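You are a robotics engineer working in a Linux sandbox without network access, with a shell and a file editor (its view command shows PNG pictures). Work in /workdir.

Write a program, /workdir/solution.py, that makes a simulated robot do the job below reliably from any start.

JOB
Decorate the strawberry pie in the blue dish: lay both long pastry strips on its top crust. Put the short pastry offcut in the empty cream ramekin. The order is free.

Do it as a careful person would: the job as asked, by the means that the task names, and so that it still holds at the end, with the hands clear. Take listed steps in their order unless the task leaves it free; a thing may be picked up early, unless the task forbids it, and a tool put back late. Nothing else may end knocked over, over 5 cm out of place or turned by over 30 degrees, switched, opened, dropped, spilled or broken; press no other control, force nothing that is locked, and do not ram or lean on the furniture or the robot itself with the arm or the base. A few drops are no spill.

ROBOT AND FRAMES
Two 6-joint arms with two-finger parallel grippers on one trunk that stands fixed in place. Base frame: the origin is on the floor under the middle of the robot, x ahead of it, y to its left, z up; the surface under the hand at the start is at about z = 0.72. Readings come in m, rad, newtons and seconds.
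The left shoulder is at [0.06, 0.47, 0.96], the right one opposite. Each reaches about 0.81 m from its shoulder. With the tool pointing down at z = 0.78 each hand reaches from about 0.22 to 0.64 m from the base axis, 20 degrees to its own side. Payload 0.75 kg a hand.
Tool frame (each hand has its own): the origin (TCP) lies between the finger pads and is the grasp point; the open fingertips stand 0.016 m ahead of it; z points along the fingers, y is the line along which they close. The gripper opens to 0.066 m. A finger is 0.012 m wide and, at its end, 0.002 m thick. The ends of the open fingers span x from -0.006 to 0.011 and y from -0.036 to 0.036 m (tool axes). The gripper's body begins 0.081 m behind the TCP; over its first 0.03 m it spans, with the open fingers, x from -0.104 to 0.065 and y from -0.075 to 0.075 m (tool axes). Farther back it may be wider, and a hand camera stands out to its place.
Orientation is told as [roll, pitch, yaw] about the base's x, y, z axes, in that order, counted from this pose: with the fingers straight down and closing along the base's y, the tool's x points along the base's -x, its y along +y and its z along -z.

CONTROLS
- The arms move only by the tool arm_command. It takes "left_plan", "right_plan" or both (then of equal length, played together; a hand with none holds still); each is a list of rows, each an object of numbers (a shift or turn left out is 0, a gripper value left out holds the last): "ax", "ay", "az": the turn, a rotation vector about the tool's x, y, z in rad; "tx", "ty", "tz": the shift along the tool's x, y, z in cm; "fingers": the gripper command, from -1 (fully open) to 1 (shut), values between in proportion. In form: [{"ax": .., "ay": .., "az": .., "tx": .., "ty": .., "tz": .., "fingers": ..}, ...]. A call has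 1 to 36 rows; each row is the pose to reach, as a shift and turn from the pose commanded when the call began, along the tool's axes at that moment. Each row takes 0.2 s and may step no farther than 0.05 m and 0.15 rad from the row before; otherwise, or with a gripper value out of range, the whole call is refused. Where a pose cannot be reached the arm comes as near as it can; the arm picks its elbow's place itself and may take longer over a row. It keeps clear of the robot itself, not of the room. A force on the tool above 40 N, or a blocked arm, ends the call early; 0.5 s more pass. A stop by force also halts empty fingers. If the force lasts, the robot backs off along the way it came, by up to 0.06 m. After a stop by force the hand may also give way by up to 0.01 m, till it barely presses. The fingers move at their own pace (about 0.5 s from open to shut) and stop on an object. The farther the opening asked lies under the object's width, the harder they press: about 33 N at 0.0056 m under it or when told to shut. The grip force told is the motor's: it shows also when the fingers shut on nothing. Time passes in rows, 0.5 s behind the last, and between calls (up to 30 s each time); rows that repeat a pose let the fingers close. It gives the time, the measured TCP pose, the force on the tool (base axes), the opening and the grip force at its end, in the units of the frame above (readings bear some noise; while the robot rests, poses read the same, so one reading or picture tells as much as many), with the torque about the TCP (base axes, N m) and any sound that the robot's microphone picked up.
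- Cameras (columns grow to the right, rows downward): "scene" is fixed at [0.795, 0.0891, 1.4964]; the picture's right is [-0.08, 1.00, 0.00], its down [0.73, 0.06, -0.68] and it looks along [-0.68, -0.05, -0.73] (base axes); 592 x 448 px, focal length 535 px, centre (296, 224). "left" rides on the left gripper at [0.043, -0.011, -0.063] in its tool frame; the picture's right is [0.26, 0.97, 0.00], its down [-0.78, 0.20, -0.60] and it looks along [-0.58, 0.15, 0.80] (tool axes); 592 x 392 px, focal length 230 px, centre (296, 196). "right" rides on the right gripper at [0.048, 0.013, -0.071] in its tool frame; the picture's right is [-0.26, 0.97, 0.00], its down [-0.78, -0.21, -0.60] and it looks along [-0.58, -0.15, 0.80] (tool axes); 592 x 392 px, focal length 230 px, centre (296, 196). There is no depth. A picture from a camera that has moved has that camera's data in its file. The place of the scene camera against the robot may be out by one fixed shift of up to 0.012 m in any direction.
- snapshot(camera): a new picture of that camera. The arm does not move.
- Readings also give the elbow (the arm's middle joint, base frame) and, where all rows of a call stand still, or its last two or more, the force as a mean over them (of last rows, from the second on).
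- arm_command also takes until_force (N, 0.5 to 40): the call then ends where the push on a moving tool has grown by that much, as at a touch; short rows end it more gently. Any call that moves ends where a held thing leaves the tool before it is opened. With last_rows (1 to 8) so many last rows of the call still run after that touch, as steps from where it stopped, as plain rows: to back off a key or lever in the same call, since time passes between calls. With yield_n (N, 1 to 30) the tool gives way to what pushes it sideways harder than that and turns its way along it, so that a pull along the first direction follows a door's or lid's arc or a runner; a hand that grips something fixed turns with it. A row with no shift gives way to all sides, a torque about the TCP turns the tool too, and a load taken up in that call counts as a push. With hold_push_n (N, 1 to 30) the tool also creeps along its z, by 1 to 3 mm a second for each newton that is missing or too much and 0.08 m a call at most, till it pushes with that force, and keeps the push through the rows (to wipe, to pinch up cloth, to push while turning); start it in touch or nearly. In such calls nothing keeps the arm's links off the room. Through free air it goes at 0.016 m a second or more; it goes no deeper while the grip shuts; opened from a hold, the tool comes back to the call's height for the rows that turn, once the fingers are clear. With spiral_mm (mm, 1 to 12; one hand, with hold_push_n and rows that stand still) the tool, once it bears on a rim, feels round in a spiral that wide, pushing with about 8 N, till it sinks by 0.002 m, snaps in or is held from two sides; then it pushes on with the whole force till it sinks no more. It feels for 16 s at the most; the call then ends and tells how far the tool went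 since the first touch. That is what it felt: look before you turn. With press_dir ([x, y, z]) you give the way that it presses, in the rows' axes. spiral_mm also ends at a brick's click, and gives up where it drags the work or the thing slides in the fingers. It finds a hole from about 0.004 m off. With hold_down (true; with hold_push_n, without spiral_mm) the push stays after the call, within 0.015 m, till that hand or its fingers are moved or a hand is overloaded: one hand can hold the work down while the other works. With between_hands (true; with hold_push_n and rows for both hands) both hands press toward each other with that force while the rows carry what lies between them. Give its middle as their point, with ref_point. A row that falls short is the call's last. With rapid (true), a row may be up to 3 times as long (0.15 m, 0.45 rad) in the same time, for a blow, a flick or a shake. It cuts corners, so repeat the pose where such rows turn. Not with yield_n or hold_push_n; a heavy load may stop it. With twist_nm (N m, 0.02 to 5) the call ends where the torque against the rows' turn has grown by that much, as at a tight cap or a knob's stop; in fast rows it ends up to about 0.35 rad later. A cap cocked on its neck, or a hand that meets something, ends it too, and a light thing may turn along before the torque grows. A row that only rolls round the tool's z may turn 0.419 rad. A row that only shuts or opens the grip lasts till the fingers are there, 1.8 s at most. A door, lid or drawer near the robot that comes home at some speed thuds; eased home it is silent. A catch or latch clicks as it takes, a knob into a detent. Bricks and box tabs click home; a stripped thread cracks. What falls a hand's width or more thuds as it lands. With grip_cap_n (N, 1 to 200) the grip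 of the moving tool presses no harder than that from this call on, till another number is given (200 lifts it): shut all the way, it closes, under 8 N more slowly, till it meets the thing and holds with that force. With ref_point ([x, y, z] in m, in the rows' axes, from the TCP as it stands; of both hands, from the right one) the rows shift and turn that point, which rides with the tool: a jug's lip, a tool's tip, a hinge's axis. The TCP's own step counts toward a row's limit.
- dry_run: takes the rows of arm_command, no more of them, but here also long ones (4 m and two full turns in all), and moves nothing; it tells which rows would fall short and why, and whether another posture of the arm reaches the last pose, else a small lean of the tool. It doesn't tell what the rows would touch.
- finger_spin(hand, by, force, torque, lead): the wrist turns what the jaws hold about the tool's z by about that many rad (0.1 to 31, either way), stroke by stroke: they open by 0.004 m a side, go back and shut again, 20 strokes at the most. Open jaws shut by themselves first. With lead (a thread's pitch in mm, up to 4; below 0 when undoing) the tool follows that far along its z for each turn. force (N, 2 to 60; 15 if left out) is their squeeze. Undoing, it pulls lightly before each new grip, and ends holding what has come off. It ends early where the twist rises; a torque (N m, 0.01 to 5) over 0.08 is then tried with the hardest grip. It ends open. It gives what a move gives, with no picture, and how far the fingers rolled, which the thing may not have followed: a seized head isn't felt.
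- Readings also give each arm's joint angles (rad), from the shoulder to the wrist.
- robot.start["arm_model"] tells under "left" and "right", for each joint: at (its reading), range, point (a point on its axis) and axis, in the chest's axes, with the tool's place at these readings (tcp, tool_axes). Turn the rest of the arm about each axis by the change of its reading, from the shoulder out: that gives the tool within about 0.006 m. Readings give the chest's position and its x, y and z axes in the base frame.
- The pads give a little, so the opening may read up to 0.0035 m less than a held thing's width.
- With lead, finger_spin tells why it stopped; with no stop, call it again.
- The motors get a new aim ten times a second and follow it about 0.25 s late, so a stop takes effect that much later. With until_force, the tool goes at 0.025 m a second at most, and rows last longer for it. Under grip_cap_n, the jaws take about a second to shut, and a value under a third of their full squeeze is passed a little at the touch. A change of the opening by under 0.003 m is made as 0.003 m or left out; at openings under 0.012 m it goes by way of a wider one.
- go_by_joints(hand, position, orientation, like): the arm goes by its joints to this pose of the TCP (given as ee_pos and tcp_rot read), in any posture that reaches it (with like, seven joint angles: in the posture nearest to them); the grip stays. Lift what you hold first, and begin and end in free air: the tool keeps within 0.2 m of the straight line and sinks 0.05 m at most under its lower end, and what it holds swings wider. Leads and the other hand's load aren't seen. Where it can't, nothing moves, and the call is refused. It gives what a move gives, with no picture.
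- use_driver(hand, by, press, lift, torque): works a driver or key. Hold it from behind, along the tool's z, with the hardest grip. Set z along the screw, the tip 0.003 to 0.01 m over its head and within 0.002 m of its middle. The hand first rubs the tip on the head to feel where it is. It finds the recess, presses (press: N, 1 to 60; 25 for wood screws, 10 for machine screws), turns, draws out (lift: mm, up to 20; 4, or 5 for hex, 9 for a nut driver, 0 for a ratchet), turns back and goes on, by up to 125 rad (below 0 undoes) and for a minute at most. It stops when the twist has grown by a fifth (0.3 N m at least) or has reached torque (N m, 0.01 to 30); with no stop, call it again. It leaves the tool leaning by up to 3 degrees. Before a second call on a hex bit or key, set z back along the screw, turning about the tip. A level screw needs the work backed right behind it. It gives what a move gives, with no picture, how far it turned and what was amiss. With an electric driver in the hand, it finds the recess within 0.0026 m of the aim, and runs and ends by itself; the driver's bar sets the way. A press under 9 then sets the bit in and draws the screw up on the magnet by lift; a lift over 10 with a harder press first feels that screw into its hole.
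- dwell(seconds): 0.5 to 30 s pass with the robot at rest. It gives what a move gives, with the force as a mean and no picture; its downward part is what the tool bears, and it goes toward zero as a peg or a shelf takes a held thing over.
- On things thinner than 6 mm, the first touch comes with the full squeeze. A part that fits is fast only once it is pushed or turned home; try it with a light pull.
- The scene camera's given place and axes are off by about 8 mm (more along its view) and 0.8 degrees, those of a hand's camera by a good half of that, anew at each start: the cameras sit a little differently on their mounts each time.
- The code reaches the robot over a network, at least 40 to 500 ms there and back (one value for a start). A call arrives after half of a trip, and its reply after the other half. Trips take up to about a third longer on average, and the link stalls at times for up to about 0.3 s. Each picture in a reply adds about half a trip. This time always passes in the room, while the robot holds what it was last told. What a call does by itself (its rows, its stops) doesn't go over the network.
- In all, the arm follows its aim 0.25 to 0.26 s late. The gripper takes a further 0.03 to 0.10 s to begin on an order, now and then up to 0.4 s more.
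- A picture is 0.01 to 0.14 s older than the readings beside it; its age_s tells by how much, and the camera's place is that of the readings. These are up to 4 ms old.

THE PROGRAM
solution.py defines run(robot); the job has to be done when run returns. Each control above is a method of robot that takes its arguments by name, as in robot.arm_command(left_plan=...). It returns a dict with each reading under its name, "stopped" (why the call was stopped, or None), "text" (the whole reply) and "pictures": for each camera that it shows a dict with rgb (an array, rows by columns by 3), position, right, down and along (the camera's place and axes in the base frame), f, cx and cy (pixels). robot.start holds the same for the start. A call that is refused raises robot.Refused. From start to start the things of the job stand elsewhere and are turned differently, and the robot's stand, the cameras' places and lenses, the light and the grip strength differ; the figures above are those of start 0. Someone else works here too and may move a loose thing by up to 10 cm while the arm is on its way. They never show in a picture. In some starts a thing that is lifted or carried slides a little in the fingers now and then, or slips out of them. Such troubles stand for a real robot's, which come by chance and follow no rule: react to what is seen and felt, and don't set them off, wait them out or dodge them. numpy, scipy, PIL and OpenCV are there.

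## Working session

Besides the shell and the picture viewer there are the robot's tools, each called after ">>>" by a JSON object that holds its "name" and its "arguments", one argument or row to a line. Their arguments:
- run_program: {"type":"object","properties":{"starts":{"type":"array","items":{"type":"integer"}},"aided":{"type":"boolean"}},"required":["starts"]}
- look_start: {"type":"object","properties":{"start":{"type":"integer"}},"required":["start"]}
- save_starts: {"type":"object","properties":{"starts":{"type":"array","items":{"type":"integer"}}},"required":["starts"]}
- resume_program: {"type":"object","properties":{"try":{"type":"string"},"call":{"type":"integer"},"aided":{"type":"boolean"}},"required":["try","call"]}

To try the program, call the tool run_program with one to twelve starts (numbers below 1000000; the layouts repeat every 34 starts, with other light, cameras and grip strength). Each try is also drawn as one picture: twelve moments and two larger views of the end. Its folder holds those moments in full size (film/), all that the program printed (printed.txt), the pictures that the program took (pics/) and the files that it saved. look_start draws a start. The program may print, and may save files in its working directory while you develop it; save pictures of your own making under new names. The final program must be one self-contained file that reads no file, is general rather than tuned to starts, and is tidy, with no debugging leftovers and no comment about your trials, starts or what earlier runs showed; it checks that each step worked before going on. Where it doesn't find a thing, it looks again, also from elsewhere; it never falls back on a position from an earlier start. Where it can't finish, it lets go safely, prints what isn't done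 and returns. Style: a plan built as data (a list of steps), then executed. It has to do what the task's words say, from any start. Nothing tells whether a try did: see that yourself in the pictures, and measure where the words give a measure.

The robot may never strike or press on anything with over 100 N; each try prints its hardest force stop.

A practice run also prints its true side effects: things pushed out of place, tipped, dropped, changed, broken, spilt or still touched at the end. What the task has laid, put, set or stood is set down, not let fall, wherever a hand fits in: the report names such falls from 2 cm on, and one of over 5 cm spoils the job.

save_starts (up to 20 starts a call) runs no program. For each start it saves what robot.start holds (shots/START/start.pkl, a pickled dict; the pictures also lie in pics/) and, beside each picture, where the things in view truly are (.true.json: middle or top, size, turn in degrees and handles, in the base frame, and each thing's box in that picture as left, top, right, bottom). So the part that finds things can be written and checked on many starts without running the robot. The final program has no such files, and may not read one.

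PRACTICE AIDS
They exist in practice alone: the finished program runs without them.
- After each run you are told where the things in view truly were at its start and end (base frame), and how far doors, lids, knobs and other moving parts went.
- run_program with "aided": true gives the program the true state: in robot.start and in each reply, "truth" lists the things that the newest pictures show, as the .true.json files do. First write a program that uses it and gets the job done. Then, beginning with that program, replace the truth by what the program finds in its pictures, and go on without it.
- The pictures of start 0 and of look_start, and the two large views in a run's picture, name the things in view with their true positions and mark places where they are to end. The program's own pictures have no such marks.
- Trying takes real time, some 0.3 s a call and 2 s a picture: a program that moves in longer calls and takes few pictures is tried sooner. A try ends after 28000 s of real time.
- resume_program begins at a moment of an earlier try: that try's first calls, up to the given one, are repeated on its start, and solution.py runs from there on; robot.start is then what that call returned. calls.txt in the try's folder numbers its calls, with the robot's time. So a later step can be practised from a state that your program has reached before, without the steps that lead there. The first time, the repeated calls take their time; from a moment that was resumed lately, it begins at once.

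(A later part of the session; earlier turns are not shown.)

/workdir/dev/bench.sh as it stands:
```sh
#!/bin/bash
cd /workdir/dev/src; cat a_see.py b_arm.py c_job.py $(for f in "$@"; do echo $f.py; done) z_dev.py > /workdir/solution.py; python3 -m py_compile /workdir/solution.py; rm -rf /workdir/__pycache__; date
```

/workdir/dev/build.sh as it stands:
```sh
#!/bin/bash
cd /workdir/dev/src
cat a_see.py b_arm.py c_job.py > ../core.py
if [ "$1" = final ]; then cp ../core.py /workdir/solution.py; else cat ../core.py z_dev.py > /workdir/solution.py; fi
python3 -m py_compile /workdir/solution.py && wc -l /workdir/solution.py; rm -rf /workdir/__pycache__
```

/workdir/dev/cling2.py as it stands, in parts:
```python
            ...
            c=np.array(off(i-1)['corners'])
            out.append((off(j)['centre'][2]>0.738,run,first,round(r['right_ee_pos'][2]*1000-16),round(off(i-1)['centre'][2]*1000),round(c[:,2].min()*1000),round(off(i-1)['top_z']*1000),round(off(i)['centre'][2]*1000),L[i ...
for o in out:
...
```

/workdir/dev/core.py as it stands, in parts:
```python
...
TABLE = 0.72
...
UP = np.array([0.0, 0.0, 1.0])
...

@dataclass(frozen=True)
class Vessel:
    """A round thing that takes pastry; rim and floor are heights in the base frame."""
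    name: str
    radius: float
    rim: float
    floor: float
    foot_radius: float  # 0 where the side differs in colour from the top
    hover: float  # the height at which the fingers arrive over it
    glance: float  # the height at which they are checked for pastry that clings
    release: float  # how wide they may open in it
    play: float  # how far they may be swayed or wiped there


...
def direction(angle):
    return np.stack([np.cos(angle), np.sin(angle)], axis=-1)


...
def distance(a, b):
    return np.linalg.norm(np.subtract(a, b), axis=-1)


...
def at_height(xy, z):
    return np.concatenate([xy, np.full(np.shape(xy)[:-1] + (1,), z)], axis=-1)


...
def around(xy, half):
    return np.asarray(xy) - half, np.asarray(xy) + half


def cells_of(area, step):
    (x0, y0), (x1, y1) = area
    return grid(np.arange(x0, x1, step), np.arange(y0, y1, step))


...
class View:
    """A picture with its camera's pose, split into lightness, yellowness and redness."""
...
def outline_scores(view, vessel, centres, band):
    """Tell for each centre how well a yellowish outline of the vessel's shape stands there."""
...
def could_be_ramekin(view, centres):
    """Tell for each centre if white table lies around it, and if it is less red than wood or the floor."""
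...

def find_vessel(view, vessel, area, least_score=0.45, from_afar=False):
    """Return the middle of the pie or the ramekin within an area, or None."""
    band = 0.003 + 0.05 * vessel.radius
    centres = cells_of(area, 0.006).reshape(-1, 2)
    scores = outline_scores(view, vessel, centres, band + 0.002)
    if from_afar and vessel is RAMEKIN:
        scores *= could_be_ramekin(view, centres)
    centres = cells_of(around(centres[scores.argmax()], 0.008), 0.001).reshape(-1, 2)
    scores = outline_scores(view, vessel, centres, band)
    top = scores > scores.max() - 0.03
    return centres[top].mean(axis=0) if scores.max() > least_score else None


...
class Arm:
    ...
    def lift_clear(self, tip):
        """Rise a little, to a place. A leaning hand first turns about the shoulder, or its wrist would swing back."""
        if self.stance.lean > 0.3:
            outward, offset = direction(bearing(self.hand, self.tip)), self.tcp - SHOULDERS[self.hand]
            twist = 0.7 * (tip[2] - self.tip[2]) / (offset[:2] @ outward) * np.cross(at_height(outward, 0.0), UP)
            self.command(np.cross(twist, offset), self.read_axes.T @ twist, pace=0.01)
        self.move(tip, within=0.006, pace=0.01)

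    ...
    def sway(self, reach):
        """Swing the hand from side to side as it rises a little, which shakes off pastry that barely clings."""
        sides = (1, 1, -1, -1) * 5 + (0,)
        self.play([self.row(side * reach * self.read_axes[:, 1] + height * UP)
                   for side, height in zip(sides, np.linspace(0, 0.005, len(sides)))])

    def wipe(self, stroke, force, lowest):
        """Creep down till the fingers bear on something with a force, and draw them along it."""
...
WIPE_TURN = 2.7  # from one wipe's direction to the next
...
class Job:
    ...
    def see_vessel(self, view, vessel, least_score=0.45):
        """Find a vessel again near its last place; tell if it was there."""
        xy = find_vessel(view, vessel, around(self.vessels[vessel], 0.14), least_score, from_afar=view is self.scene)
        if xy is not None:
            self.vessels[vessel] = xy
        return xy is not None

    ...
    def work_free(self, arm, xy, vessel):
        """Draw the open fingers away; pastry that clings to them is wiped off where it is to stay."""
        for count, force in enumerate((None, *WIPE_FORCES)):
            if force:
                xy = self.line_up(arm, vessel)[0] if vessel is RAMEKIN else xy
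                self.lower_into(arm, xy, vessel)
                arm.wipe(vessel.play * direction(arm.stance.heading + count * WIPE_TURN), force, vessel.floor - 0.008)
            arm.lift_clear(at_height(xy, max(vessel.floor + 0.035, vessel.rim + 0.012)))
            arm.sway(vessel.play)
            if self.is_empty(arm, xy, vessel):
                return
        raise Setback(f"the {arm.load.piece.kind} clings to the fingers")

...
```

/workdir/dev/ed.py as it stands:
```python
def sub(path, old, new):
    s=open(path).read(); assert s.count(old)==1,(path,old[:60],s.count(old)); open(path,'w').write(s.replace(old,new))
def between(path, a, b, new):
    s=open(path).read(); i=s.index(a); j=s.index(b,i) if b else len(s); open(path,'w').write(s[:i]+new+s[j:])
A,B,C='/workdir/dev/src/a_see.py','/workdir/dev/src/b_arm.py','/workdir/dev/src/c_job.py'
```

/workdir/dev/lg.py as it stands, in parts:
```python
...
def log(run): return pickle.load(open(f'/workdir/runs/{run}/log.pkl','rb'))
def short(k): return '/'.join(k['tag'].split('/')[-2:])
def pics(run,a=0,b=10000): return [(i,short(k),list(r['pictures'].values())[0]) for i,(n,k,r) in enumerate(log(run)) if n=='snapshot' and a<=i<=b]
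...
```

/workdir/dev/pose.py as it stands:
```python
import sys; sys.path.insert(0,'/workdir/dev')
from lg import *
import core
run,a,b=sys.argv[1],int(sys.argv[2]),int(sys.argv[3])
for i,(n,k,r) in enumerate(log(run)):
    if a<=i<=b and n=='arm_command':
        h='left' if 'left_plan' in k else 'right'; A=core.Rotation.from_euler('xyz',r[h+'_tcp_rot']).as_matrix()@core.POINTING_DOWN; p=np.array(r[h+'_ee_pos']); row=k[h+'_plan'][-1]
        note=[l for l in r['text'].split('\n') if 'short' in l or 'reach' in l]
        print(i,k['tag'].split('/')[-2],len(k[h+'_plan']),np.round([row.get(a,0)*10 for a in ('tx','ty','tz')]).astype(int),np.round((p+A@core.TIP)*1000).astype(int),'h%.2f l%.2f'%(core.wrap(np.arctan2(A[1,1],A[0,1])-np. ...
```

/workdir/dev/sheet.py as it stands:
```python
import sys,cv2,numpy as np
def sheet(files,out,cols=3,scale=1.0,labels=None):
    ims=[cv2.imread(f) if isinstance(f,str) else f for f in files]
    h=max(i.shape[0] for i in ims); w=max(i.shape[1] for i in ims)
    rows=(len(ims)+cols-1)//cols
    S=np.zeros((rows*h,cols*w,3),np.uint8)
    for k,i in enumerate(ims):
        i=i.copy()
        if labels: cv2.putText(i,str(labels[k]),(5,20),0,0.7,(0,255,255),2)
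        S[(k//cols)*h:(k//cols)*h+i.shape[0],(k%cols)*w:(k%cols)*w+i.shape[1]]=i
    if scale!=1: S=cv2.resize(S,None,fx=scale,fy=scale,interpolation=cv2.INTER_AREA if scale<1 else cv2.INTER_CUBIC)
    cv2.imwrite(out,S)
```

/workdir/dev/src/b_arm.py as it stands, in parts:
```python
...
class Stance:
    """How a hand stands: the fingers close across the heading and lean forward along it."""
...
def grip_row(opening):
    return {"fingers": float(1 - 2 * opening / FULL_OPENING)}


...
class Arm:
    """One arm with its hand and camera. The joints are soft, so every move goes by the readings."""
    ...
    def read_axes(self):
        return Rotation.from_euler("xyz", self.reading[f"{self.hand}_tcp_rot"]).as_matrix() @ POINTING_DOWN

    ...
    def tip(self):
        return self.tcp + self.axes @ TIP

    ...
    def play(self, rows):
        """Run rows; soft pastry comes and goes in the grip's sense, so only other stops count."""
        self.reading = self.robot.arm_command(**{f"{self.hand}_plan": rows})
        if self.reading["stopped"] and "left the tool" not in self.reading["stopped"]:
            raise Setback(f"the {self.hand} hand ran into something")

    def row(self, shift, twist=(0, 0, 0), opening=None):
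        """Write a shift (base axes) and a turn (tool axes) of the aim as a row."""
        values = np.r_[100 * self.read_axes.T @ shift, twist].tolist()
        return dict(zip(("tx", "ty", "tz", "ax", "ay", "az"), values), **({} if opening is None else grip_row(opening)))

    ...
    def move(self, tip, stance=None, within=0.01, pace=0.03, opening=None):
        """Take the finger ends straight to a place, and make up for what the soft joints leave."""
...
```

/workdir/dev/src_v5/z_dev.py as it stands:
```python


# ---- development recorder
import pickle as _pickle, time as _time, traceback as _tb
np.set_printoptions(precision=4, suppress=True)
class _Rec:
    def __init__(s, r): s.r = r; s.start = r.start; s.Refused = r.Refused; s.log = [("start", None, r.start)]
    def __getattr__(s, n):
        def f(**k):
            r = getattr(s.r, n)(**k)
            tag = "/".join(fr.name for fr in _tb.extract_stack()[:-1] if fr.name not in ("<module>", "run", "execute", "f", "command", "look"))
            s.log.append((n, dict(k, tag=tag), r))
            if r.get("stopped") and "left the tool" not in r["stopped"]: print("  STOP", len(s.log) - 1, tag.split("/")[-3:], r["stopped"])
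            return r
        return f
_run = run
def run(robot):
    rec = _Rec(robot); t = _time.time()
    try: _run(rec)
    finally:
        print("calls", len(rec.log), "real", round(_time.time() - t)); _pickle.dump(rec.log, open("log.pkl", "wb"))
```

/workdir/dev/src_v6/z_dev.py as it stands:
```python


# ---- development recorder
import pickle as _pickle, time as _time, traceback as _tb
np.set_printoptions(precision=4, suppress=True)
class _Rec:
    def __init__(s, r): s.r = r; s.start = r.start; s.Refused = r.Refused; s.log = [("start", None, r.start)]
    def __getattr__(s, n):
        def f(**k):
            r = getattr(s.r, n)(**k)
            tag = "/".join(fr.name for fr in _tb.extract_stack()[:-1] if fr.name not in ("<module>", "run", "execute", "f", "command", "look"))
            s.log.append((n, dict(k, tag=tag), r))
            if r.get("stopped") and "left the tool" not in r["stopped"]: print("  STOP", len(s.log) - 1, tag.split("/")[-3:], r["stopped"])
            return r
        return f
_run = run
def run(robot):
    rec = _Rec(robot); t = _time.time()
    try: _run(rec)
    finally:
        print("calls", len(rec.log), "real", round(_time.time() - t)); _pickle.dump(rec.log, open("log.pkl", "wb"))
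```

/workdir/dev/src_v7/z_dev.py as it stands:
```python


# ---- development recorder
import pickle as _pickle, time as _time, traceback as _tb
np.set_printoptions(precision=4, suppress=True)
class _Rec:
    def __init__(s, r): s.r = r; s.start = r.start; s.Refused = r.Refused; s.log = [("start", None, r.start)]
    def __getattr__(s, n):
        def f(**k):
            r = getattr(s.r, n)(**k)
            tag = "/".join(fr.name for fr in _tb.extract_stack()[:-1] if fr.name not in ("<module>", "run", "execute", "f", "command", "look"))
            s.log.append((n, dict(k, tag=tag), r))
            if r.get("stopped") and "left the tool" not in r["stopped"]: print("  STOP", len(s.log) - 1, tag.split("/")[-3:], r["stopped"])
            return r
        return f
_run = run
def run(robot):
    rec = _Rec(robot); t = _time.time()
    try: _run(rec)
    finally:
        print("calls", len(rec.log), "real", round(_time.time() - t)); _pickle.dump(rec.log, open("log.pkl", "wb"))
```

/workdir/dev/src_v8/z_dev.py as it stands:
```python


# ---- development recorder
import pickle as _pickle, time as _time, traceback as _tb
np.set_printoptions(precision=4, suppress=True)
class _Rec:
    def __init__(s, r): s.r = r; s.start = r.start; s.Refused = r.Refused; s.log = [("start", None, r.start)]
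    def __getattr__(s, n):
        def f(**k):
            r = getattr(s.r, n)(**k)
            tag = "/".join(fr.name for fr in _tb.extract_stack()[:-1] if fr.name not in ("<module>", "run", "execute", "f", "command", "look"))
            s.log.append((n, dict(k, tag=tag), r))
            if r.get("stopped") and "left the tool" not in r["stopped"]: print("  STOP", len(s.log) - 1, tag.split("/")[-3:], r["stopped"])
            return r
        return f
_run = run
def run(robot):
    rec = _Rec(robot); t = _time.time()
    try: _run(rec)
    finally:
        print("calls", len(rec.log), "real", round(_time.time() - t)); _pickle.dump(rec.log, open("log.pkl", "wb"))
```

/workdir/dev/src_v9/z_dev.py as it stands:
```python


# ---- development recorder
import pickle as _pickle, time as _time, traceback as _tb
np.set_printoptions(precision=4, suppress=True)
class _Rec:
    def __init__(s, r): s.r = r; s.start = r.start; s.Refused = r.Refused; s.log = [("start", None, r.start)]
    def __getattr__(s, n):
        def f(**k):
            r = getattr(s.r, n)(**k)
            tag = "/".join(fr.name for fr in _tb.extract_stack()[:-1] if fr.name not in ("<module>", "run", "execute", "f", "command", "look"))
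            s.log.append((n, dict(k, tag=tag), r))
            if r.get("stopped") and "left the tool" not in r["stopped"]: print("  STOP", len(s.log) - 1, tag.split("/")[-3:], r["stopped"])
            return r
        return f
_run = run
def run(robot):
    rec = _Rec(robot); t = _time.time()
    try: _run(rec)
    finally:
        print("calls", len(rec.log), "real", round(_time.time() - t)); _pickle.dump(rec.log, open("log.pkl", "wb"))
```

```bash
cd /workdir; python3 - <<'E'
import sys; sys.path.insert(0,'dev')
from lg import *
L=log('077_start231')
for i,(n,k,r) in enumerate(L[:64]):
    T={t['name']:t for t in r.get('truth',[])}
    if i>44 and 'pastry offcut' in T and 'ramekin' in T and n!='snapshot': print(i,short(k),np.round(np.array(r['right_ee_pos'])-T['ramekin']['centre'],3),np.round(np.array(T['pastry offcut']['centre'])-T['ramekin']['centre'],3),T['pastry offcut']['top_z'])
print(T['pastry offcut'])
sel=pics('077_start231',38,66)[:6]
sheet([p['rgb'][...,::-1][:392] for i,t,p in sel],'dev/view/a.png',3,0.8,[f'{i} {t.split("/")[-1]}' for i,t,p in sel])
E
```

```text
45 set_opening/play [ 0.001 -0.007  0.006] [-0.01   0.002 -0.012] 0.735
46 move/play [-0.001 -0.01   0.038] [-0.014  0.004  0.016] 0.765
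47 move/play [ 0.002 -0.005  0.05 ] [-0.009  0.009  0.026] 0.777
48 sway/play [ 0.003 -0.005  0.057] [-0.004  0.006  0.021] 0.784
49 move/play [ 0.001 -0.005  0.064] [-0.013  0.032  0.016] 0.776
50 move/play [-0.     0.014  0.075] [-0.013  0.032  0.016] 0.776
51 move/play [-0.001  0.009  0.066] [-0.013  0.032  0.016] 0.776
52 set_opening/play [-0.002  0.008  0.065] [-0.013  0.032  0.016] 0.776
54 set_opening/play [-0.002  0.009  0.064] [-0.013  0.032  0.016] 0.776
56 move/play [ 0.003 -0.007  0.067] [-0.013  0.032  0.016] 0.776
58 move/play [ 0.005 -0.001  0.052] [-0.013  0.032  0.016] 0.776
61 move/play [ 0.005 -0.001  0.052] [-0.013  0.032  0.016] 0.776
62 move/play [-0.001 -0.004  0.126] [-0.013  0.032  0.016] 0.776
63 move/play [0.073 0.149 0.251] [-0.013  0.032  0.016] 0.776
{'name': 'pastry offcut', 'centre': [0.261, -0.185, 0.759], 'corners': [[0.269, -0.183, 0.768], [0.27, -0.179, 0.77], [0.251, -0.186, 0.747], [0.256, -0.194, 0.771]], 'top_z': 0.776}
```

View /workdir/dev/view/a.png

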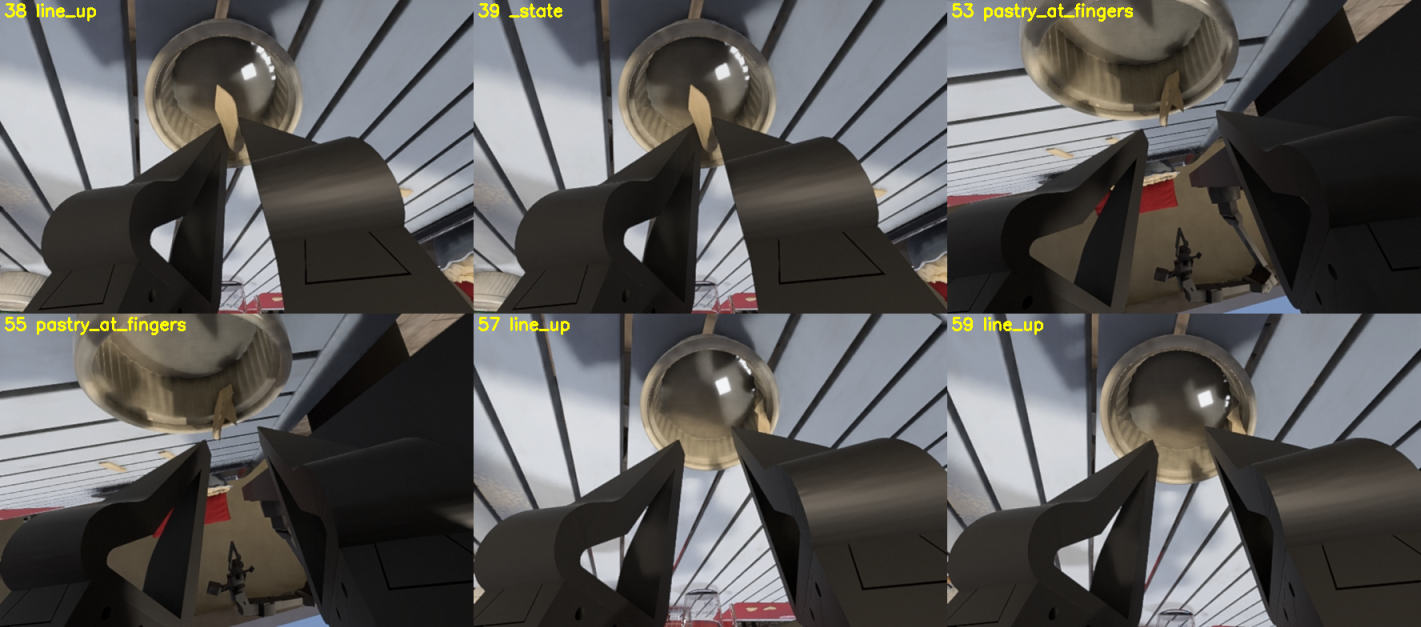

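```bash
cd /workdir; sed -i 's/run,first,round/run,i,round/' dev/cling2.py; python3 dev/cling2.py '0[4-7]*' | head -14 | cut -d, -f1,2 | tr '\n' ' '; cat > dev/src/y4.py <<'E'


def run(robot):
    s = robot.snapshot(camera="right")
    arm = Arm.__new__(Arm); arm.robot, arm.hand, arm.reading, arm.error, arm.load = robot, "right", robot.start, np.eye(3), None
    y = arm.read_axes[:, 1]; arm.stance = Stance(np.arctan2(y[1], y[0]) - np.pi / 2, 0.05)
    def show(tag):
        T = {t["name"]: t for t in arm.reading["truth"]}
        if "ramekin" not in T or "pastry offcut" not in T: T = {t["name"]: t for t in robot.snapshot(camera="right")["truth"]}
        d = np.array(T["pastry offcut"]["centre"]) - T["ramekin"]["centre"]
        print(f"{tag}{np.hypot(*d[:2])*1000:.0f},{d[2]*1000+13:.0f}", end=" "); return d[2] < -0.009
    xy = arm.tip[:2]
    def shake(v, n=5): arm.play([arm.row(side * v) for side in (1, 1, -1, -1) * n + (0,)])
    def fast(v): arm.play([arm.row(side * v) for side in (1, -1) * 10 + (0,)])
    def flutter(): arm.play([grip_row(w) for w in (0.018, 0.018, 0.04, 0.04) * 4 + (0.028, 0.028)])
    stages = [("L", lambda: arm.move(at_height(xy, 0.772), within=0.004, pace=0.01)), ("wait", lambda: shake(0 * y)),
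              ("y6", lambda: shake(0.006 * y)), ("z", lambda: shake(0.008 * UP)), ("fy", lambda: fast(0.012 * y)), ("fz", lambda: fast(0.015 * UP)), ("fl", flutter), ("wait", lambda: shake(0 * y))]
    for tag, f in stages:
        f()
        if show(tag): break
E
dev/bench.sh y4
```

```text
('045_start9', 35 ('049_start14', 41 ('049_start2', 36 ('049_start7', 42 ('062_start14', 51 ('062_start8', 163 ('065_start26', 38 ('065_start36', 45 ('065_start42', 45 ('066_start42', 38 ('074_start215', 46 ('074_start223', 39 ('077_start231', 45 ('077_start232', 38 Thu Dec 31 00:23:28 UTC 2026
```

>>> {"name": "resume_program", "arguments": {
  "try": "077_start231",
  "call": 45,
  "aided": true
}}

```text
start 231: the program ran to its end; ended at 86 s after 10 calls; force stops 0; side effects: none; picture: runs/078_start231/film.png
truly, at the start (base frame, m): pastry offcut middle [0.379, -0.07, 0.722]; ramekin middle [0.274, -0.216, 0.743], turned -7.0 degrees; pastry strip middle [0.349, 0.028, 0.722]; strawberry pie middle [0.372, 0.337, 0.753]; pastry strip middle [0.449, 0.035, 0.722]; pie dish middle [0.372, 0.334, 0.751], turned 0.0 degrees; baking sheet middle [0.39, 0.33, 0.729], turned 0.0 degrees
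truly, at the end (base frame, m): pastry offcut middle [0.254, -0.189, 0.751]; ramekin middle [0.274, -0.218, 0.743], turned -8.0 degrees; pastry strip middle [0.349, 0.028, 0.722]; strawberry pie middle [0.372, 0.337, 0.753]; pastry strip middle [0.449, 0.035, 0.722]; pie dish middle [0.372, 0.334, 0.751], turned 0.0 degrees; baking sheet middle [0.39, 0.33, 0.729], turned 0.0 degrees
L14,34 wait10,27 y635,21 z35,21 fy35,21 fz35,21 fl35,21 wait35,21 calls 11 real 38
```

>>> {"name": "resume_program", "arguments": {
  "try": "074_start223",
  "call": 39,
  "aided": true
}}

```text
start 223: the program ran to its end; ended at 62 s after 5 calls; force stops 0; side effects: none; picture: runs/079_start223/film.png
truly, at the start (base frame, m): pastry offcut middle [0.379, -0.07, 0.722]; ramekin middle [0.268, -0.244, 0.743], turned 15.0 degrees; pastry strip middle [0.349, 0.028, 0.722]; strawberry pie middle [0.372, 0.337, 0.753]; pastry strip middle [0.449, 0.035, 0.722]; pie dish middle [0.372, 0.334, 0.751], turned 0.0 degrees; baking sheet middle [0.39, 0.33, 0.729], turned 0.0 degrees
truly, at the end (base frame, m): pastry offcut middle [0.267, -0.273, 0.733]; ramekin middle [0.268, -0.244, 0.743], turned 15.0 degrees; pastry strip middle [0.349, 0.028, 0.722]; strawberry pie middle [0.372, 0.337, 0.753]; pastry strip middle [0.449, 0.035, 0.722]; pie dish middle [0.372, 0.334, 0.751], turned 0.0 degrees; baking sheet middle [0.39, 0.33, 0.729], turned 0.0 degrees
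L16,26 wait26,14 y629,3 calls 6 real 22
```

```bash
cd /workdir; python3 - <<'E'
import sys; sys.path.insert(0,'dev')
from ed import *
between('/workdir/dev/src/y4.py','    stages = ','','''    x = arm.read_axes[:, 0]
    for z in (0.745, 0.752, 0.759, 0.766, 0.775):
        arm.move(at_height(xy, z), within=0.003, pace=0.01); show(f"| {arm.tip[2]*1000:.0f}: ")
        shake(0.008 * y); show("y")
        shake(0.010 * x); show("x")
''')
E
dev/bench.sh y4
```

```text
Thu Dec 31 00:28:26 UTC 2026
```

>>> {"name": "resume_program", "arguments": {
  "try": "077_start231",
  "call": 45,
  "aided": true
}}

```text
start 231: the program ran to its end; ended at 106 s after 20 calls; force stops 0; side effects: offcut is still touched; picture: runs/080_start231/film.png
truly, at the start (base frame, m): pastry offcut middle [0.379, -0.07, 0.722]; ramekin middle [0.274, -0.216, 0.743], turned -7.0 degrees; pastry strip middle [0.349, 0.028, 0.722]; strawberry pie middle [0.372, 0.337, 0.753]; pastry strip middle [0.449, 0.035, 0.722]; pie dish middle [0.372, 0.334, 0.751], turned 0.0 degrees; baking sheet middle [0.39, 0.33, 0.729], turned 0.0 degrees
truly, at the end (base frame, m): pastry offcut middle [0.265, -0.211, 0.735]; ramekin middle [0.274, -0.217, 0.743], turned -7.0 degrees; pastry strip middle [0.349, 0.028, 0.722]; strawberry pie middle [0.372, 0.337, 0.753]; pastry strip middle [0.449, 0.035, 0.722]; pie dish middle [0.372, 0.334, 0.751], turned 0.0 degrees; baking sheet middle [0.39, 0.33, 0.729], turned 0.0 degrees
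| 745: 14,7 y13,11 x14,15 | 749: 12,11 y14,3 x12,3 | 758: 13,4 y12,4 x12,4 | 765: 12,4 y12,4 x12,4 | 773: 12,4 y12,4 x11,5 calls 21 real 102
```

>>> {"name": "resume_program", "arguments": {
  "try": "074_start223",
  "call": 39,
  "aided": true
}}

```text
start 223: the program ran to its end; ended at 112 s after 23 calls; force stops 0; side effects: none; picture: runs/081_start223/film.png
truly, at the start (base frame, m): pastry offcut middle [0.379, -0.07, 0.722]; ramekin middle [0.268, -0.244, 0.743], turned 15.0 degrees; pastry strip middle [0.349, 0.028, 0.722]; strawberry pie middle [0.372, 0.337, 0.753]; pastry strip middle [0.449, 0.035, 0.722]; pie dish middle [0.372, 0.334, 0.751], turned 0.0 degrees; baking sheet middle [0.39, 0.33, 0.729], turned 0.0 degrees
truly, at the end (base frame, m): pastry offcut middle [0.267, -0.249, 0.731]; ramekin middle [0.268, -0.244, 0.743], turned 15.0 degrees; pastry strip middle [0.349, 0.028, 0.722]; strawberry pie middle [0.372, 0.337, 0.753]; pastry strip middle [0.449, 0.035, 0.722]; pie dish middle [0.372, 0.334, 0.751], turned 0.0 degrees; baking sheet middle [0.39, 0.33, 0.729], turned 0.0 degrees
| 745: 9,4 y5,1 x5,1 | 752: 5,1 y5,1 x5,1 | 757: 5,1 y5,1 x5,1 | 766: 5,1 y5,1 x5,1 | 775: 5,1 y5,1 x5,1 calls 24 real 58
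```

>>> {"name": "resume_program", "arguments": {
  "try": "065_start26",
  "call": 38,
  "aided": true
}}

```text
start 26: the program ran to its end; ended at 107 s after 24 calls; force stops 0; side effects: none; picture: runs/082_start26/film.png
truly, at the start (base frame, m): pastry offcut middle [0.379, 0.03, 0.722]; ramekin middle [0.378, -0.146, 0.743], turned -64.0 degrees; pastry strip middle [0.349, 0.128, 0.722]; strawberry pie middle [0.372, 0.437, 0.753]; pastry strip middle [0.449, 0.135, 0.722]; pie dish middle [0.372, 0.434, 0.751], turned 0.0 degrees; baking sheet middle [0.39, 0.43, 0.729], turned 0.0 degrees
truly, at the end (base frame, m): pastry offcut middle [0.38, -0.149, 0.73]; ramekin middle [0.378, -0.146, 0.743], turned -64.0 degrees; pastry strip middle [0.349, 0.128, 0.722]; strawberry pie middle [0.372, 0.437, 0.753]; pastry strip middle [0.449, 0.135, 0.722]; pie dish middle [0.372, 0.434, 0.751], turned 0.0 degrees; baking sheet middle [0.39, 0.43, 0.729], turned 0.0 degrees; spatula middle [0.803, -0.134, 0.827], turned -164.0 degrees; glass measuring jug middle [0.807, -0.147, 0.779], turned -58.0 degrees
| 745: 4,-0 y4,-0 x4,-0 | 754: 4,-0 y4,-0 x4,-0 | 759: 4,-0 y4,-0 x4,-0 | 767: 4,-0 y4,-0 x4,-0 | 776: 4,-0 y4,-0 x4,-0 calls 25 real 60
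```

>>> {"name": "resume_program", "arguments": {
  "try": "065_start36",
  "call": 45,
  "aided": true
}}

```text
start 36: the program ran to its end; ended at 100 s after 20 calls; force stops 0; side effects: none; picture: runs/083_start36/film.png
truly, at the start (base frame, m): pastry offcut middle [0.379, -0.07, 0.722]; ramekin middle [0.354, -0.291, 0.743], turned -179.0 degrees; pastry strip middle [0.349, 0.028, 0.722]; strawberry pie middle [0.372, 0.337, 0.753]; pastry strip middle [0.449, 0.035, 0.722]; pie dish middle [0.372, 0.334, 0.751], turned 0.0 degrees; baking sheet middle [0.39, 0.33, 0.729], turned 0.0 degrees
truly, at the end (base frame, m): pastry offcut middle [0.374, -0.3, 0.733]; ramekin middle [0.353, -0.291, 0.743], turned -178.0 degrees; pastry strip middle [0.349, 0.028, 0.722]; strawberry pie middle [0.372, 0.337, 0.753]; pastry strip middle [0.449, 0.035, 0.722]; pie dish middle [0.372, 0.334, 0.751], turned 0.0 degrees; baking sheet middle [0.39, 0.33, 0.729], turned 0.0 degrees
| 745: 5,5 y7,5 x9,4 | 751: 9,3 y23,3 x23,3 | 759: 23,3 y23,3 x23,3 | 764: 23,3 y23,3 x23,3 | 775: 23,3 y23,3 x23,3 calls 21 real 57
```

>>> {"name": "resume_program", "arguments": {
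  "try": "066_start42",
  "call": 38,
  "aided": true
}}

```text
start 42: the program ran to its end; ended at 99 s after 20 calls; force stops 0; side effects: none; picture: runs/084_start42/film.png
truly, at the start (base frame, m): pastry offcut middle [0.289, -0.388, 0.722]; ramekin middle [0.242, -0.154, 0.743], turned 97.0 degrees; pastry strip middle [0.337, -0.298, 0.722]; strawberry pie middle [0.572, -0.095, 0.753]; pastry strip middle [0.413, -0.364, 0.722]; pie dish middle [0.57, -0.097, 0.751], turned -45.0 degrees; baking sheet middle [0.58, -0.113, 0.729], turned -45.0 degrees
truly, at the end (base frame, m): pastry offcut middle [0.242, -0.178, 0.731]; ramekin middle [0.248, -0.157, 0.743], turned 96.0 degrees; pastry strip middle [0.337, -0.298, 0.722]; strawberry pie middle [0.572, -0.095, 0.753]; pastry strip middle [0.413, -0.364, 0.722]; pie dish middle [0.57, -0.097, 0.751], turned -45.0 degrees; baking sheet middle [0.58, -0.113, 0.729], turned -45.0 degrees
| 745: 15,7 y22,1 x22,1 | 750: 22,1 y22,1 x22,1 | 759: 22,1 y22,1 x22,1 | 765: 22,1 y22,1 x22,1 | 776: 22,1 y22,1 x22,1 calls 21 real 59
```

>>> {"name": "resume_program", "arguments": {
  "try": "062_start14",
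  "call": 51,
  "aided": true
}}

```text
start 14: the program ran to its end; ended at 100 s after 21 calls; force stops 0; side effects: none; picture: runs/085_start14/film.png
truly, at the start (base frame, m): pastry offcut middle [0.379, -0.07, 0.722]; ramekin middle [0.341, -0.19, 0.743], turned 71.0 degrees; pastry strip middle [0.349, 0.028, 0.722]; strawberry pie middle [0.372, 0.337, 0.753]; pastry strip middle [0.449, 0.035, 0.722]; pie dish middle [0.372, 0.334, 0.751], turned 0.0 degrees; baking sheet middle [0.39, 0.33, 0.729], turned 0.0 degrees
truly, at the end (base frame, m): pastry offcut middle [0.369, -0.205, 0.742]; ramekin middle [0.341, -0.191, 0.743], turned 71.0 degrees; pastry strip middle [0.349, 0.028, 0.722]; strawberry pie middle [0.372, 0.337, 0.753]; pastry strip middle [0.449, 0.035, 0.722]; pie dish middle [0.372, 0.334, 0.751], turned 0.0 degrees; baking sheet middle [0.39, 0.33, 0.729], turned 0.0 degrees
| 744: 18,10 y31,12 x31,12 | 753: 31,12 y31,12 x31,12 | 759: 31,12 y31,12 x31,12 | 766: 31,12 y31,12 x31,12 | 776: 31,12 y31,12 x31,12 calls 22 real 58
```

```bash
cd /workdir; python3 - <<'E'
import sys; sys.path.insert(0,'dev')
from ed import *
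between(A,'    play: float','@dataclass\nclass Piece','''    stroke: float  # how far they may be wiped over its floor
    sways: tuple  # (height over the floor, reach) for each sway that frees them on their way up


PIE = Vessel("pie", 0.124, rim=TABLE + 0.054, floor=TABLE + 0.055, foot_radius=0.0,
             hover=TABLE + 0.105, glance=TABLE + 0.12, release=0.05, stroke=0.024, sways=((0.035, 0.024),))
RAMEKIN = Vessel("ramekin", 0.0445, rim=TABLE + 0.044, floor=TABLE + 0.006, foot_radius=0.04,
                 hover=TABLE + 0.085, glance=TABLE + 0.074, release=0.028, stroke=0.017,
                 sways=((0.018, 0.008), (0.026, 0.008), (0.05, 0.004)))
BARE_TABLE = Vessel("table", 0.045, rim=TABLE, floor=TABLE, foot_radius=0.0,
                    hover=TABLE + 0.07, glance=TABLE + 0.055, release=0.05, stroke=0.024, sways=((0.035, 0.024),))


''')
sub(C,'''                arm.wipe(vessel.play * direction(arm.stance.heading + count * WIPE_TURN), force, vessel.floor - 0.008)
            arm.lift_clear(at_height(xy, max(vessel.floor + 0.035, vessel.rim + 0.012)))
            arm.sway(vessel.play)
''','''                arm.wipe(vessel.stroke * direction(arm.stance.heading + count * WIPE_TURN), force, vessel.floor - 0.008)
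            for height, reach in vessel.sways:
                if vessel.floor + height > arm.tip[2]:
                    arm.lift_clear(at_height(xy, vessel.floor + height))
                arm.sway(reach)
''')
E
dev/build.sh >/dev/null; awk 'length>120' dev/core.py; grep -n "\.play\b" dev/core.py | grep -v "self.play\|arm.play"; python3 - <<'E'
import sys; sys.path.insert(0,'/workdir/dev')
from lg import *
L=log('077_start220')
P=pics('077_start220',25,70); print([(i,t.split('/')[-1]) for i,t,p in P])
sheet([p['rgb'][...,::-1][:392] for i,t,p in P[:8]],'/workdir/dev/view/a.png',4,0.7,[f'{i} {t.split("/")[-1]}' for i,t,p in P[:8]])
E
python3 dev/pose.py 077_start220 26 60 | cut -c1-90 | tail -14
```

```text
[(26, 'look_at_scene'), (27, 'line_up'), (30, 'line_up'), (31, '_state'), (45, 'pastry_at_fingers'), (47, 'pastry_at_fingers'), (50, 'line_up'), (53, 'line_up'), (60, 'look_at_scene'), (63, 'survey'), (66, 'survey'), (69, 'survey')]
42 move 6 [-14  -3   7] [218 -62 809] h2.64 l0.80 R443 [2 3 5]  
43 move 1 [10  6 11] [213 -68 793] h2.64 l0.82 R441 [-2 -2  4]  
44 set_opening 2 [0 0 0] [212 -69 792] h2.64 l0.83 R441 [-6 -6  5]  
46 set_opening 2 [0 0 0] [212 -69 791] h2.64 l0.83 R441 [1 0 4]  
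48 move 5 [  7  -3 -16] [230 -87 779] h2.80 l0.34 R444 [ 1  0 -8]  
49 move 1 [ -4  -8 -15] [234 -79 794] h2.80 l0.30 R445 [ 0  1 -9]  
51 move 1 [ 9  2 14] [240 -77 796] h2.80 l0.30 R447 [ -8 -12   4]  
52 move 1 [ 5  6 17] [239 -80 780] h2.80 l0.31 R447 [-2 -5  5]  
54 move 4 [-76  39 -44] [ 340  438 1014] h-0.00 l0.02 R390 [-12   1  -7]  
55 move 3 [ -1   3 -89] [260 -93 844] h2.80 l0.33 R466 [-2 -1 -8]  
56 move 1 [ -5  -4 -21] [264 -89 865] h2.79 l0.31 R468 [-1 -1 -9]  
57 move 10 [-30 -42 -74] [276 -45 942] h1.40 l0.15 R492 [-1 -3 -9]  
58 move 11 [-56  -2 -70] [ 286   -1 1038] h-0.00 l0.14 R572 [-11 -24 -11]  
59 move 1 [ 0  0 19] [ 287    2 1024] h-0.01 l0.12 R572 [ 0 -1  4]  
```

View /workdir/dev/view/a.png

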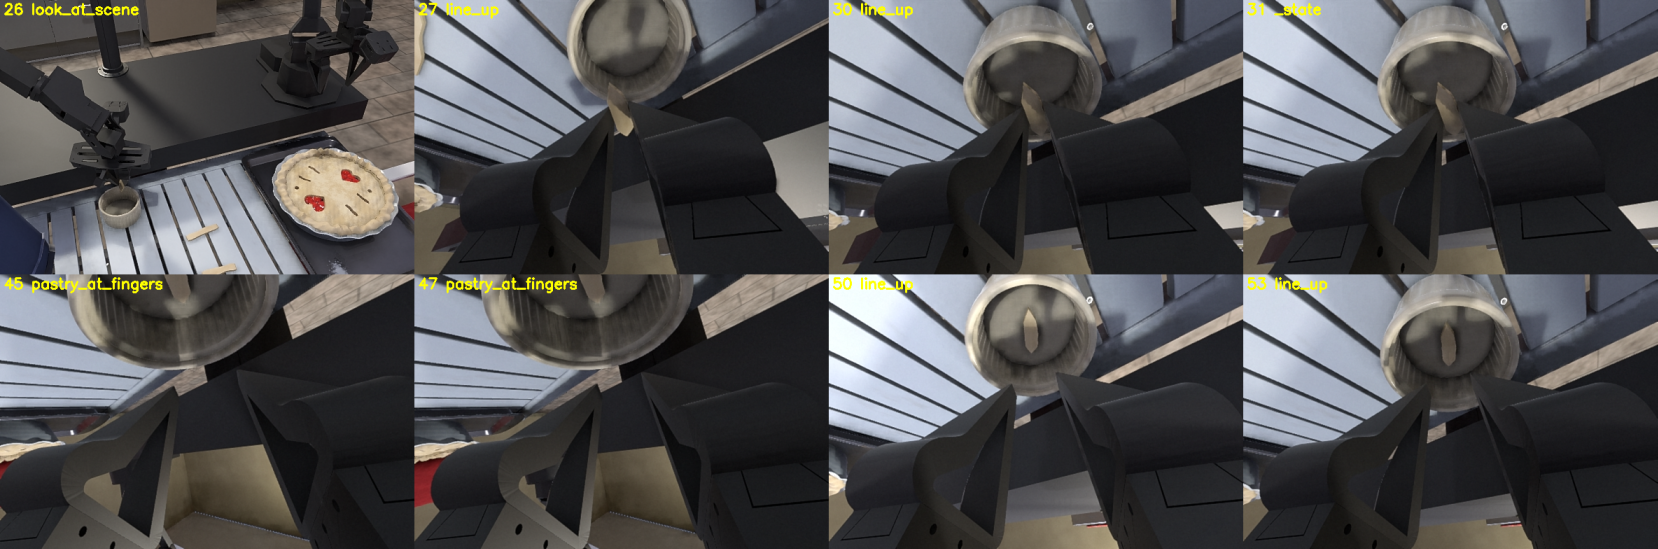

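```bash
cd /workdir; cat dev/ves.py | head -30; python3 - <<'E'
import sys; sys.path.insert(0,'/workdir/dev')
from lg import *
from core import *
L=log('077_start220')
for i in (27,30,50,53):
    v=View(L[i][2]['pictures']['right'])
    c=cells_of(around([0.24,-0.08],0.14),0.006).reshape(-1,2); s=outline_scores(v,RAMEKIN,c,0.003+0.05*0.0445+0.002)
    near=distance(c,[0.237,-0.075])<0.03
    print(i,c[near][s[near].argmax()],s[near].max().round(2),c[~near][s[~near].argmax()],s[~near].max().round(2))
E
```

```text
import sys,glob,json,pickle; sys.path.insert(0,'/workdir/dev')
from core import *
rows=[]
for d in sorted(glob.glob('shots/*'),key=lambda s:int(s.split('/')[1])):
    n=int(d.split('/')[1])
    if n<int(sys.argv[1]): continue
    S=pickle.load(open(d+'/start.pkl','rb')); v=View(S['pictures']['scene'])
    T=json.load(open(glob.glob(d+'/pics/*scene.true.json')[0])); T=T if isinstance(T,list) else T.get('things',T)
    c=cells_of(WORK_AREA,0.006).reshape(-1,2); row=[n]
    for name,ves in (('ramekin',RAMEKIN),('strawberry pie',PIE)):
        R=[t for t in T if t['name']==name]; xy=np.array(R[0].get('centre',R[0].get('middle'))[:2]) if R else np.array([9,9])
        s=outline_scores(v,ves,c,0.005+0.05*ves.radius)*(could_be_ramekin(v,c) if ves is RAMEKIN else 1); near=distance(c,xy)<0.06
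        row+=[s[near].max(initial=0),s[~near].max()]
    P=[t['centre'][:2] for t in T if 'pastry' in t['name']]; F=[p.xy for p in find_pieces(v,WORK_AREA,0.001) if p.clear]
    row+=[sum(count_near(p,F,0.045)>0 for p in P),sum(count_near(f,P,0.045)==0 for f in F)]
    rows.append(row)
rows=np.array(rows); np.set_printoptions(precision=2,suppress=True,linewidth=150)
print(len(rows)); print(rows[np.argsort(rows[:,1]-rows[:,2])][:7]); print(rows[np.argsort(rows[:,3]-rows[:,4])][:5]); print('pieces',[(int(r[0]),int(r[5]),int(r[6])) for r in rows if r[5]<3 or r[6]])
27 [ 0.244 -0.082] 0.69 [ 0.142 -0.004] 0.49
30 [ 0.238 -0.082] 0.68 [ 0.106 -0.196] 0.57
50 [ 0.238 -0.082] 0.69 [ 0.106 -0.178] 0.62
53 [ 0.232 -0.082] 0.65 [ 0.106 -0.178] 0.65
```

```bash
cd /workdir; python3 - <<'E'
import sys; sys.path.insert(0,'dev')
from ed import *
sub(A,'''def find_vessel(view, vessel, area, least_score=0.45, from_afar=False):
    """Return the middle of the pie or the ramekin within an area, or None."""
''','''def find_vessel(view, vessel, area, least_score, from_afar, expected=None):
    """Return the middle of the pie or the ramekin within an area, or None; nearer to an expected place is likelier."""
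''')
sub(A,'''        scores *= could_be_ramekin(view, centres)
''','''        scores *= could_be_ramekin(view, centres)
    if expected is not None:
        scores -= 1.5 * distance(centres, expected)
''')
sub(C,'''        xy = find_vessel(view, vessel, around(self.vessels[vessel], 0.14), least_score, from_afar=view is self.scene)
''','''        last = self.vessels[vessel]
        xy = find_vessel(view, vessel, around(last, 0.14), least_score, from_afar=view is self.scene, expected=last)
''')
E
dev/build.sh >/dev/null; awk 'length>120' dev/core.py; cat > dev/ves2.py <<'E'
import sys,glob; sys.path.insert(0,'/workdir/dev')
from lg import *
from core import *
n=0
for f in sorted(sum([glob.glob(f'/workdir/runs/{a}/log.pkl') for a in sys.argv[1:]],[])):
    run=f.split('/')[-2]; L=log(run); prev=None; hist=[]
    for i,(nm,k,r) in enumerate(L):
        T=[t for t in r.get('truth',[]) if t['name']=='ramekin']
        if T: hist.append(np.array(T[0]['centre'][:2]))
        if nm=='snapshot' and k['camera']=='right' and k['tag'].endswith('line_up') and T and len(hist)>5 and distance(hist[-1],r['right_ee_pos'][:2])<0.15:
            v=View(r['pictures']['right']); last=hist[-6]
            a,b=(find_vessel(v,RAMEKIN,around(last,0.14),0.45,False,e) for e in (None,last)); n+=1
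            e=[None if x is None else round(distance(x,hist[-1])*1000) for x in (a,b)]
            if any(x is None or x>25 for x in e): print(run,i,'moved',round(distance(last,hist[-1])*1000),e)
print(n)
E
python3 dev/ves2.py '06[5-9]*' '07[0147]*'
```

```text
Traceback (most recent call last):
  File "/workdir/dev/ves2.py", line 10, in <module>
    if nm=='snapshot' and k['camera']=='right' and k['tag'].endswith('line_up') and T and len(hist)>5 and distance(hist[-1],r['right_ee_pos'][:2])<0.15:
                                                                                                                            ~^^^^^^^^^^^^^^^^
KeyError: 'right_ee_pos'
```

```bash
cd /workdir; sed -i "s/r\['right_ee_pos'\]\[:2\]/r['pictures']['right']['position'][:2]/" dev/ves2.py; python3 dev/ves2.py '06[5-9]*' '07[0147]*'
```

```text
067_start108 244 moved 0 [33, 33]
070_start115 267 moved 0 [26, 26]
070_start115 291 moved 0 [31, 31]
316
```

```bash
cd /workdir; dev/bench.sh probe
```

```text
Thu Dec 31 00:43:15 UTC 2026
```

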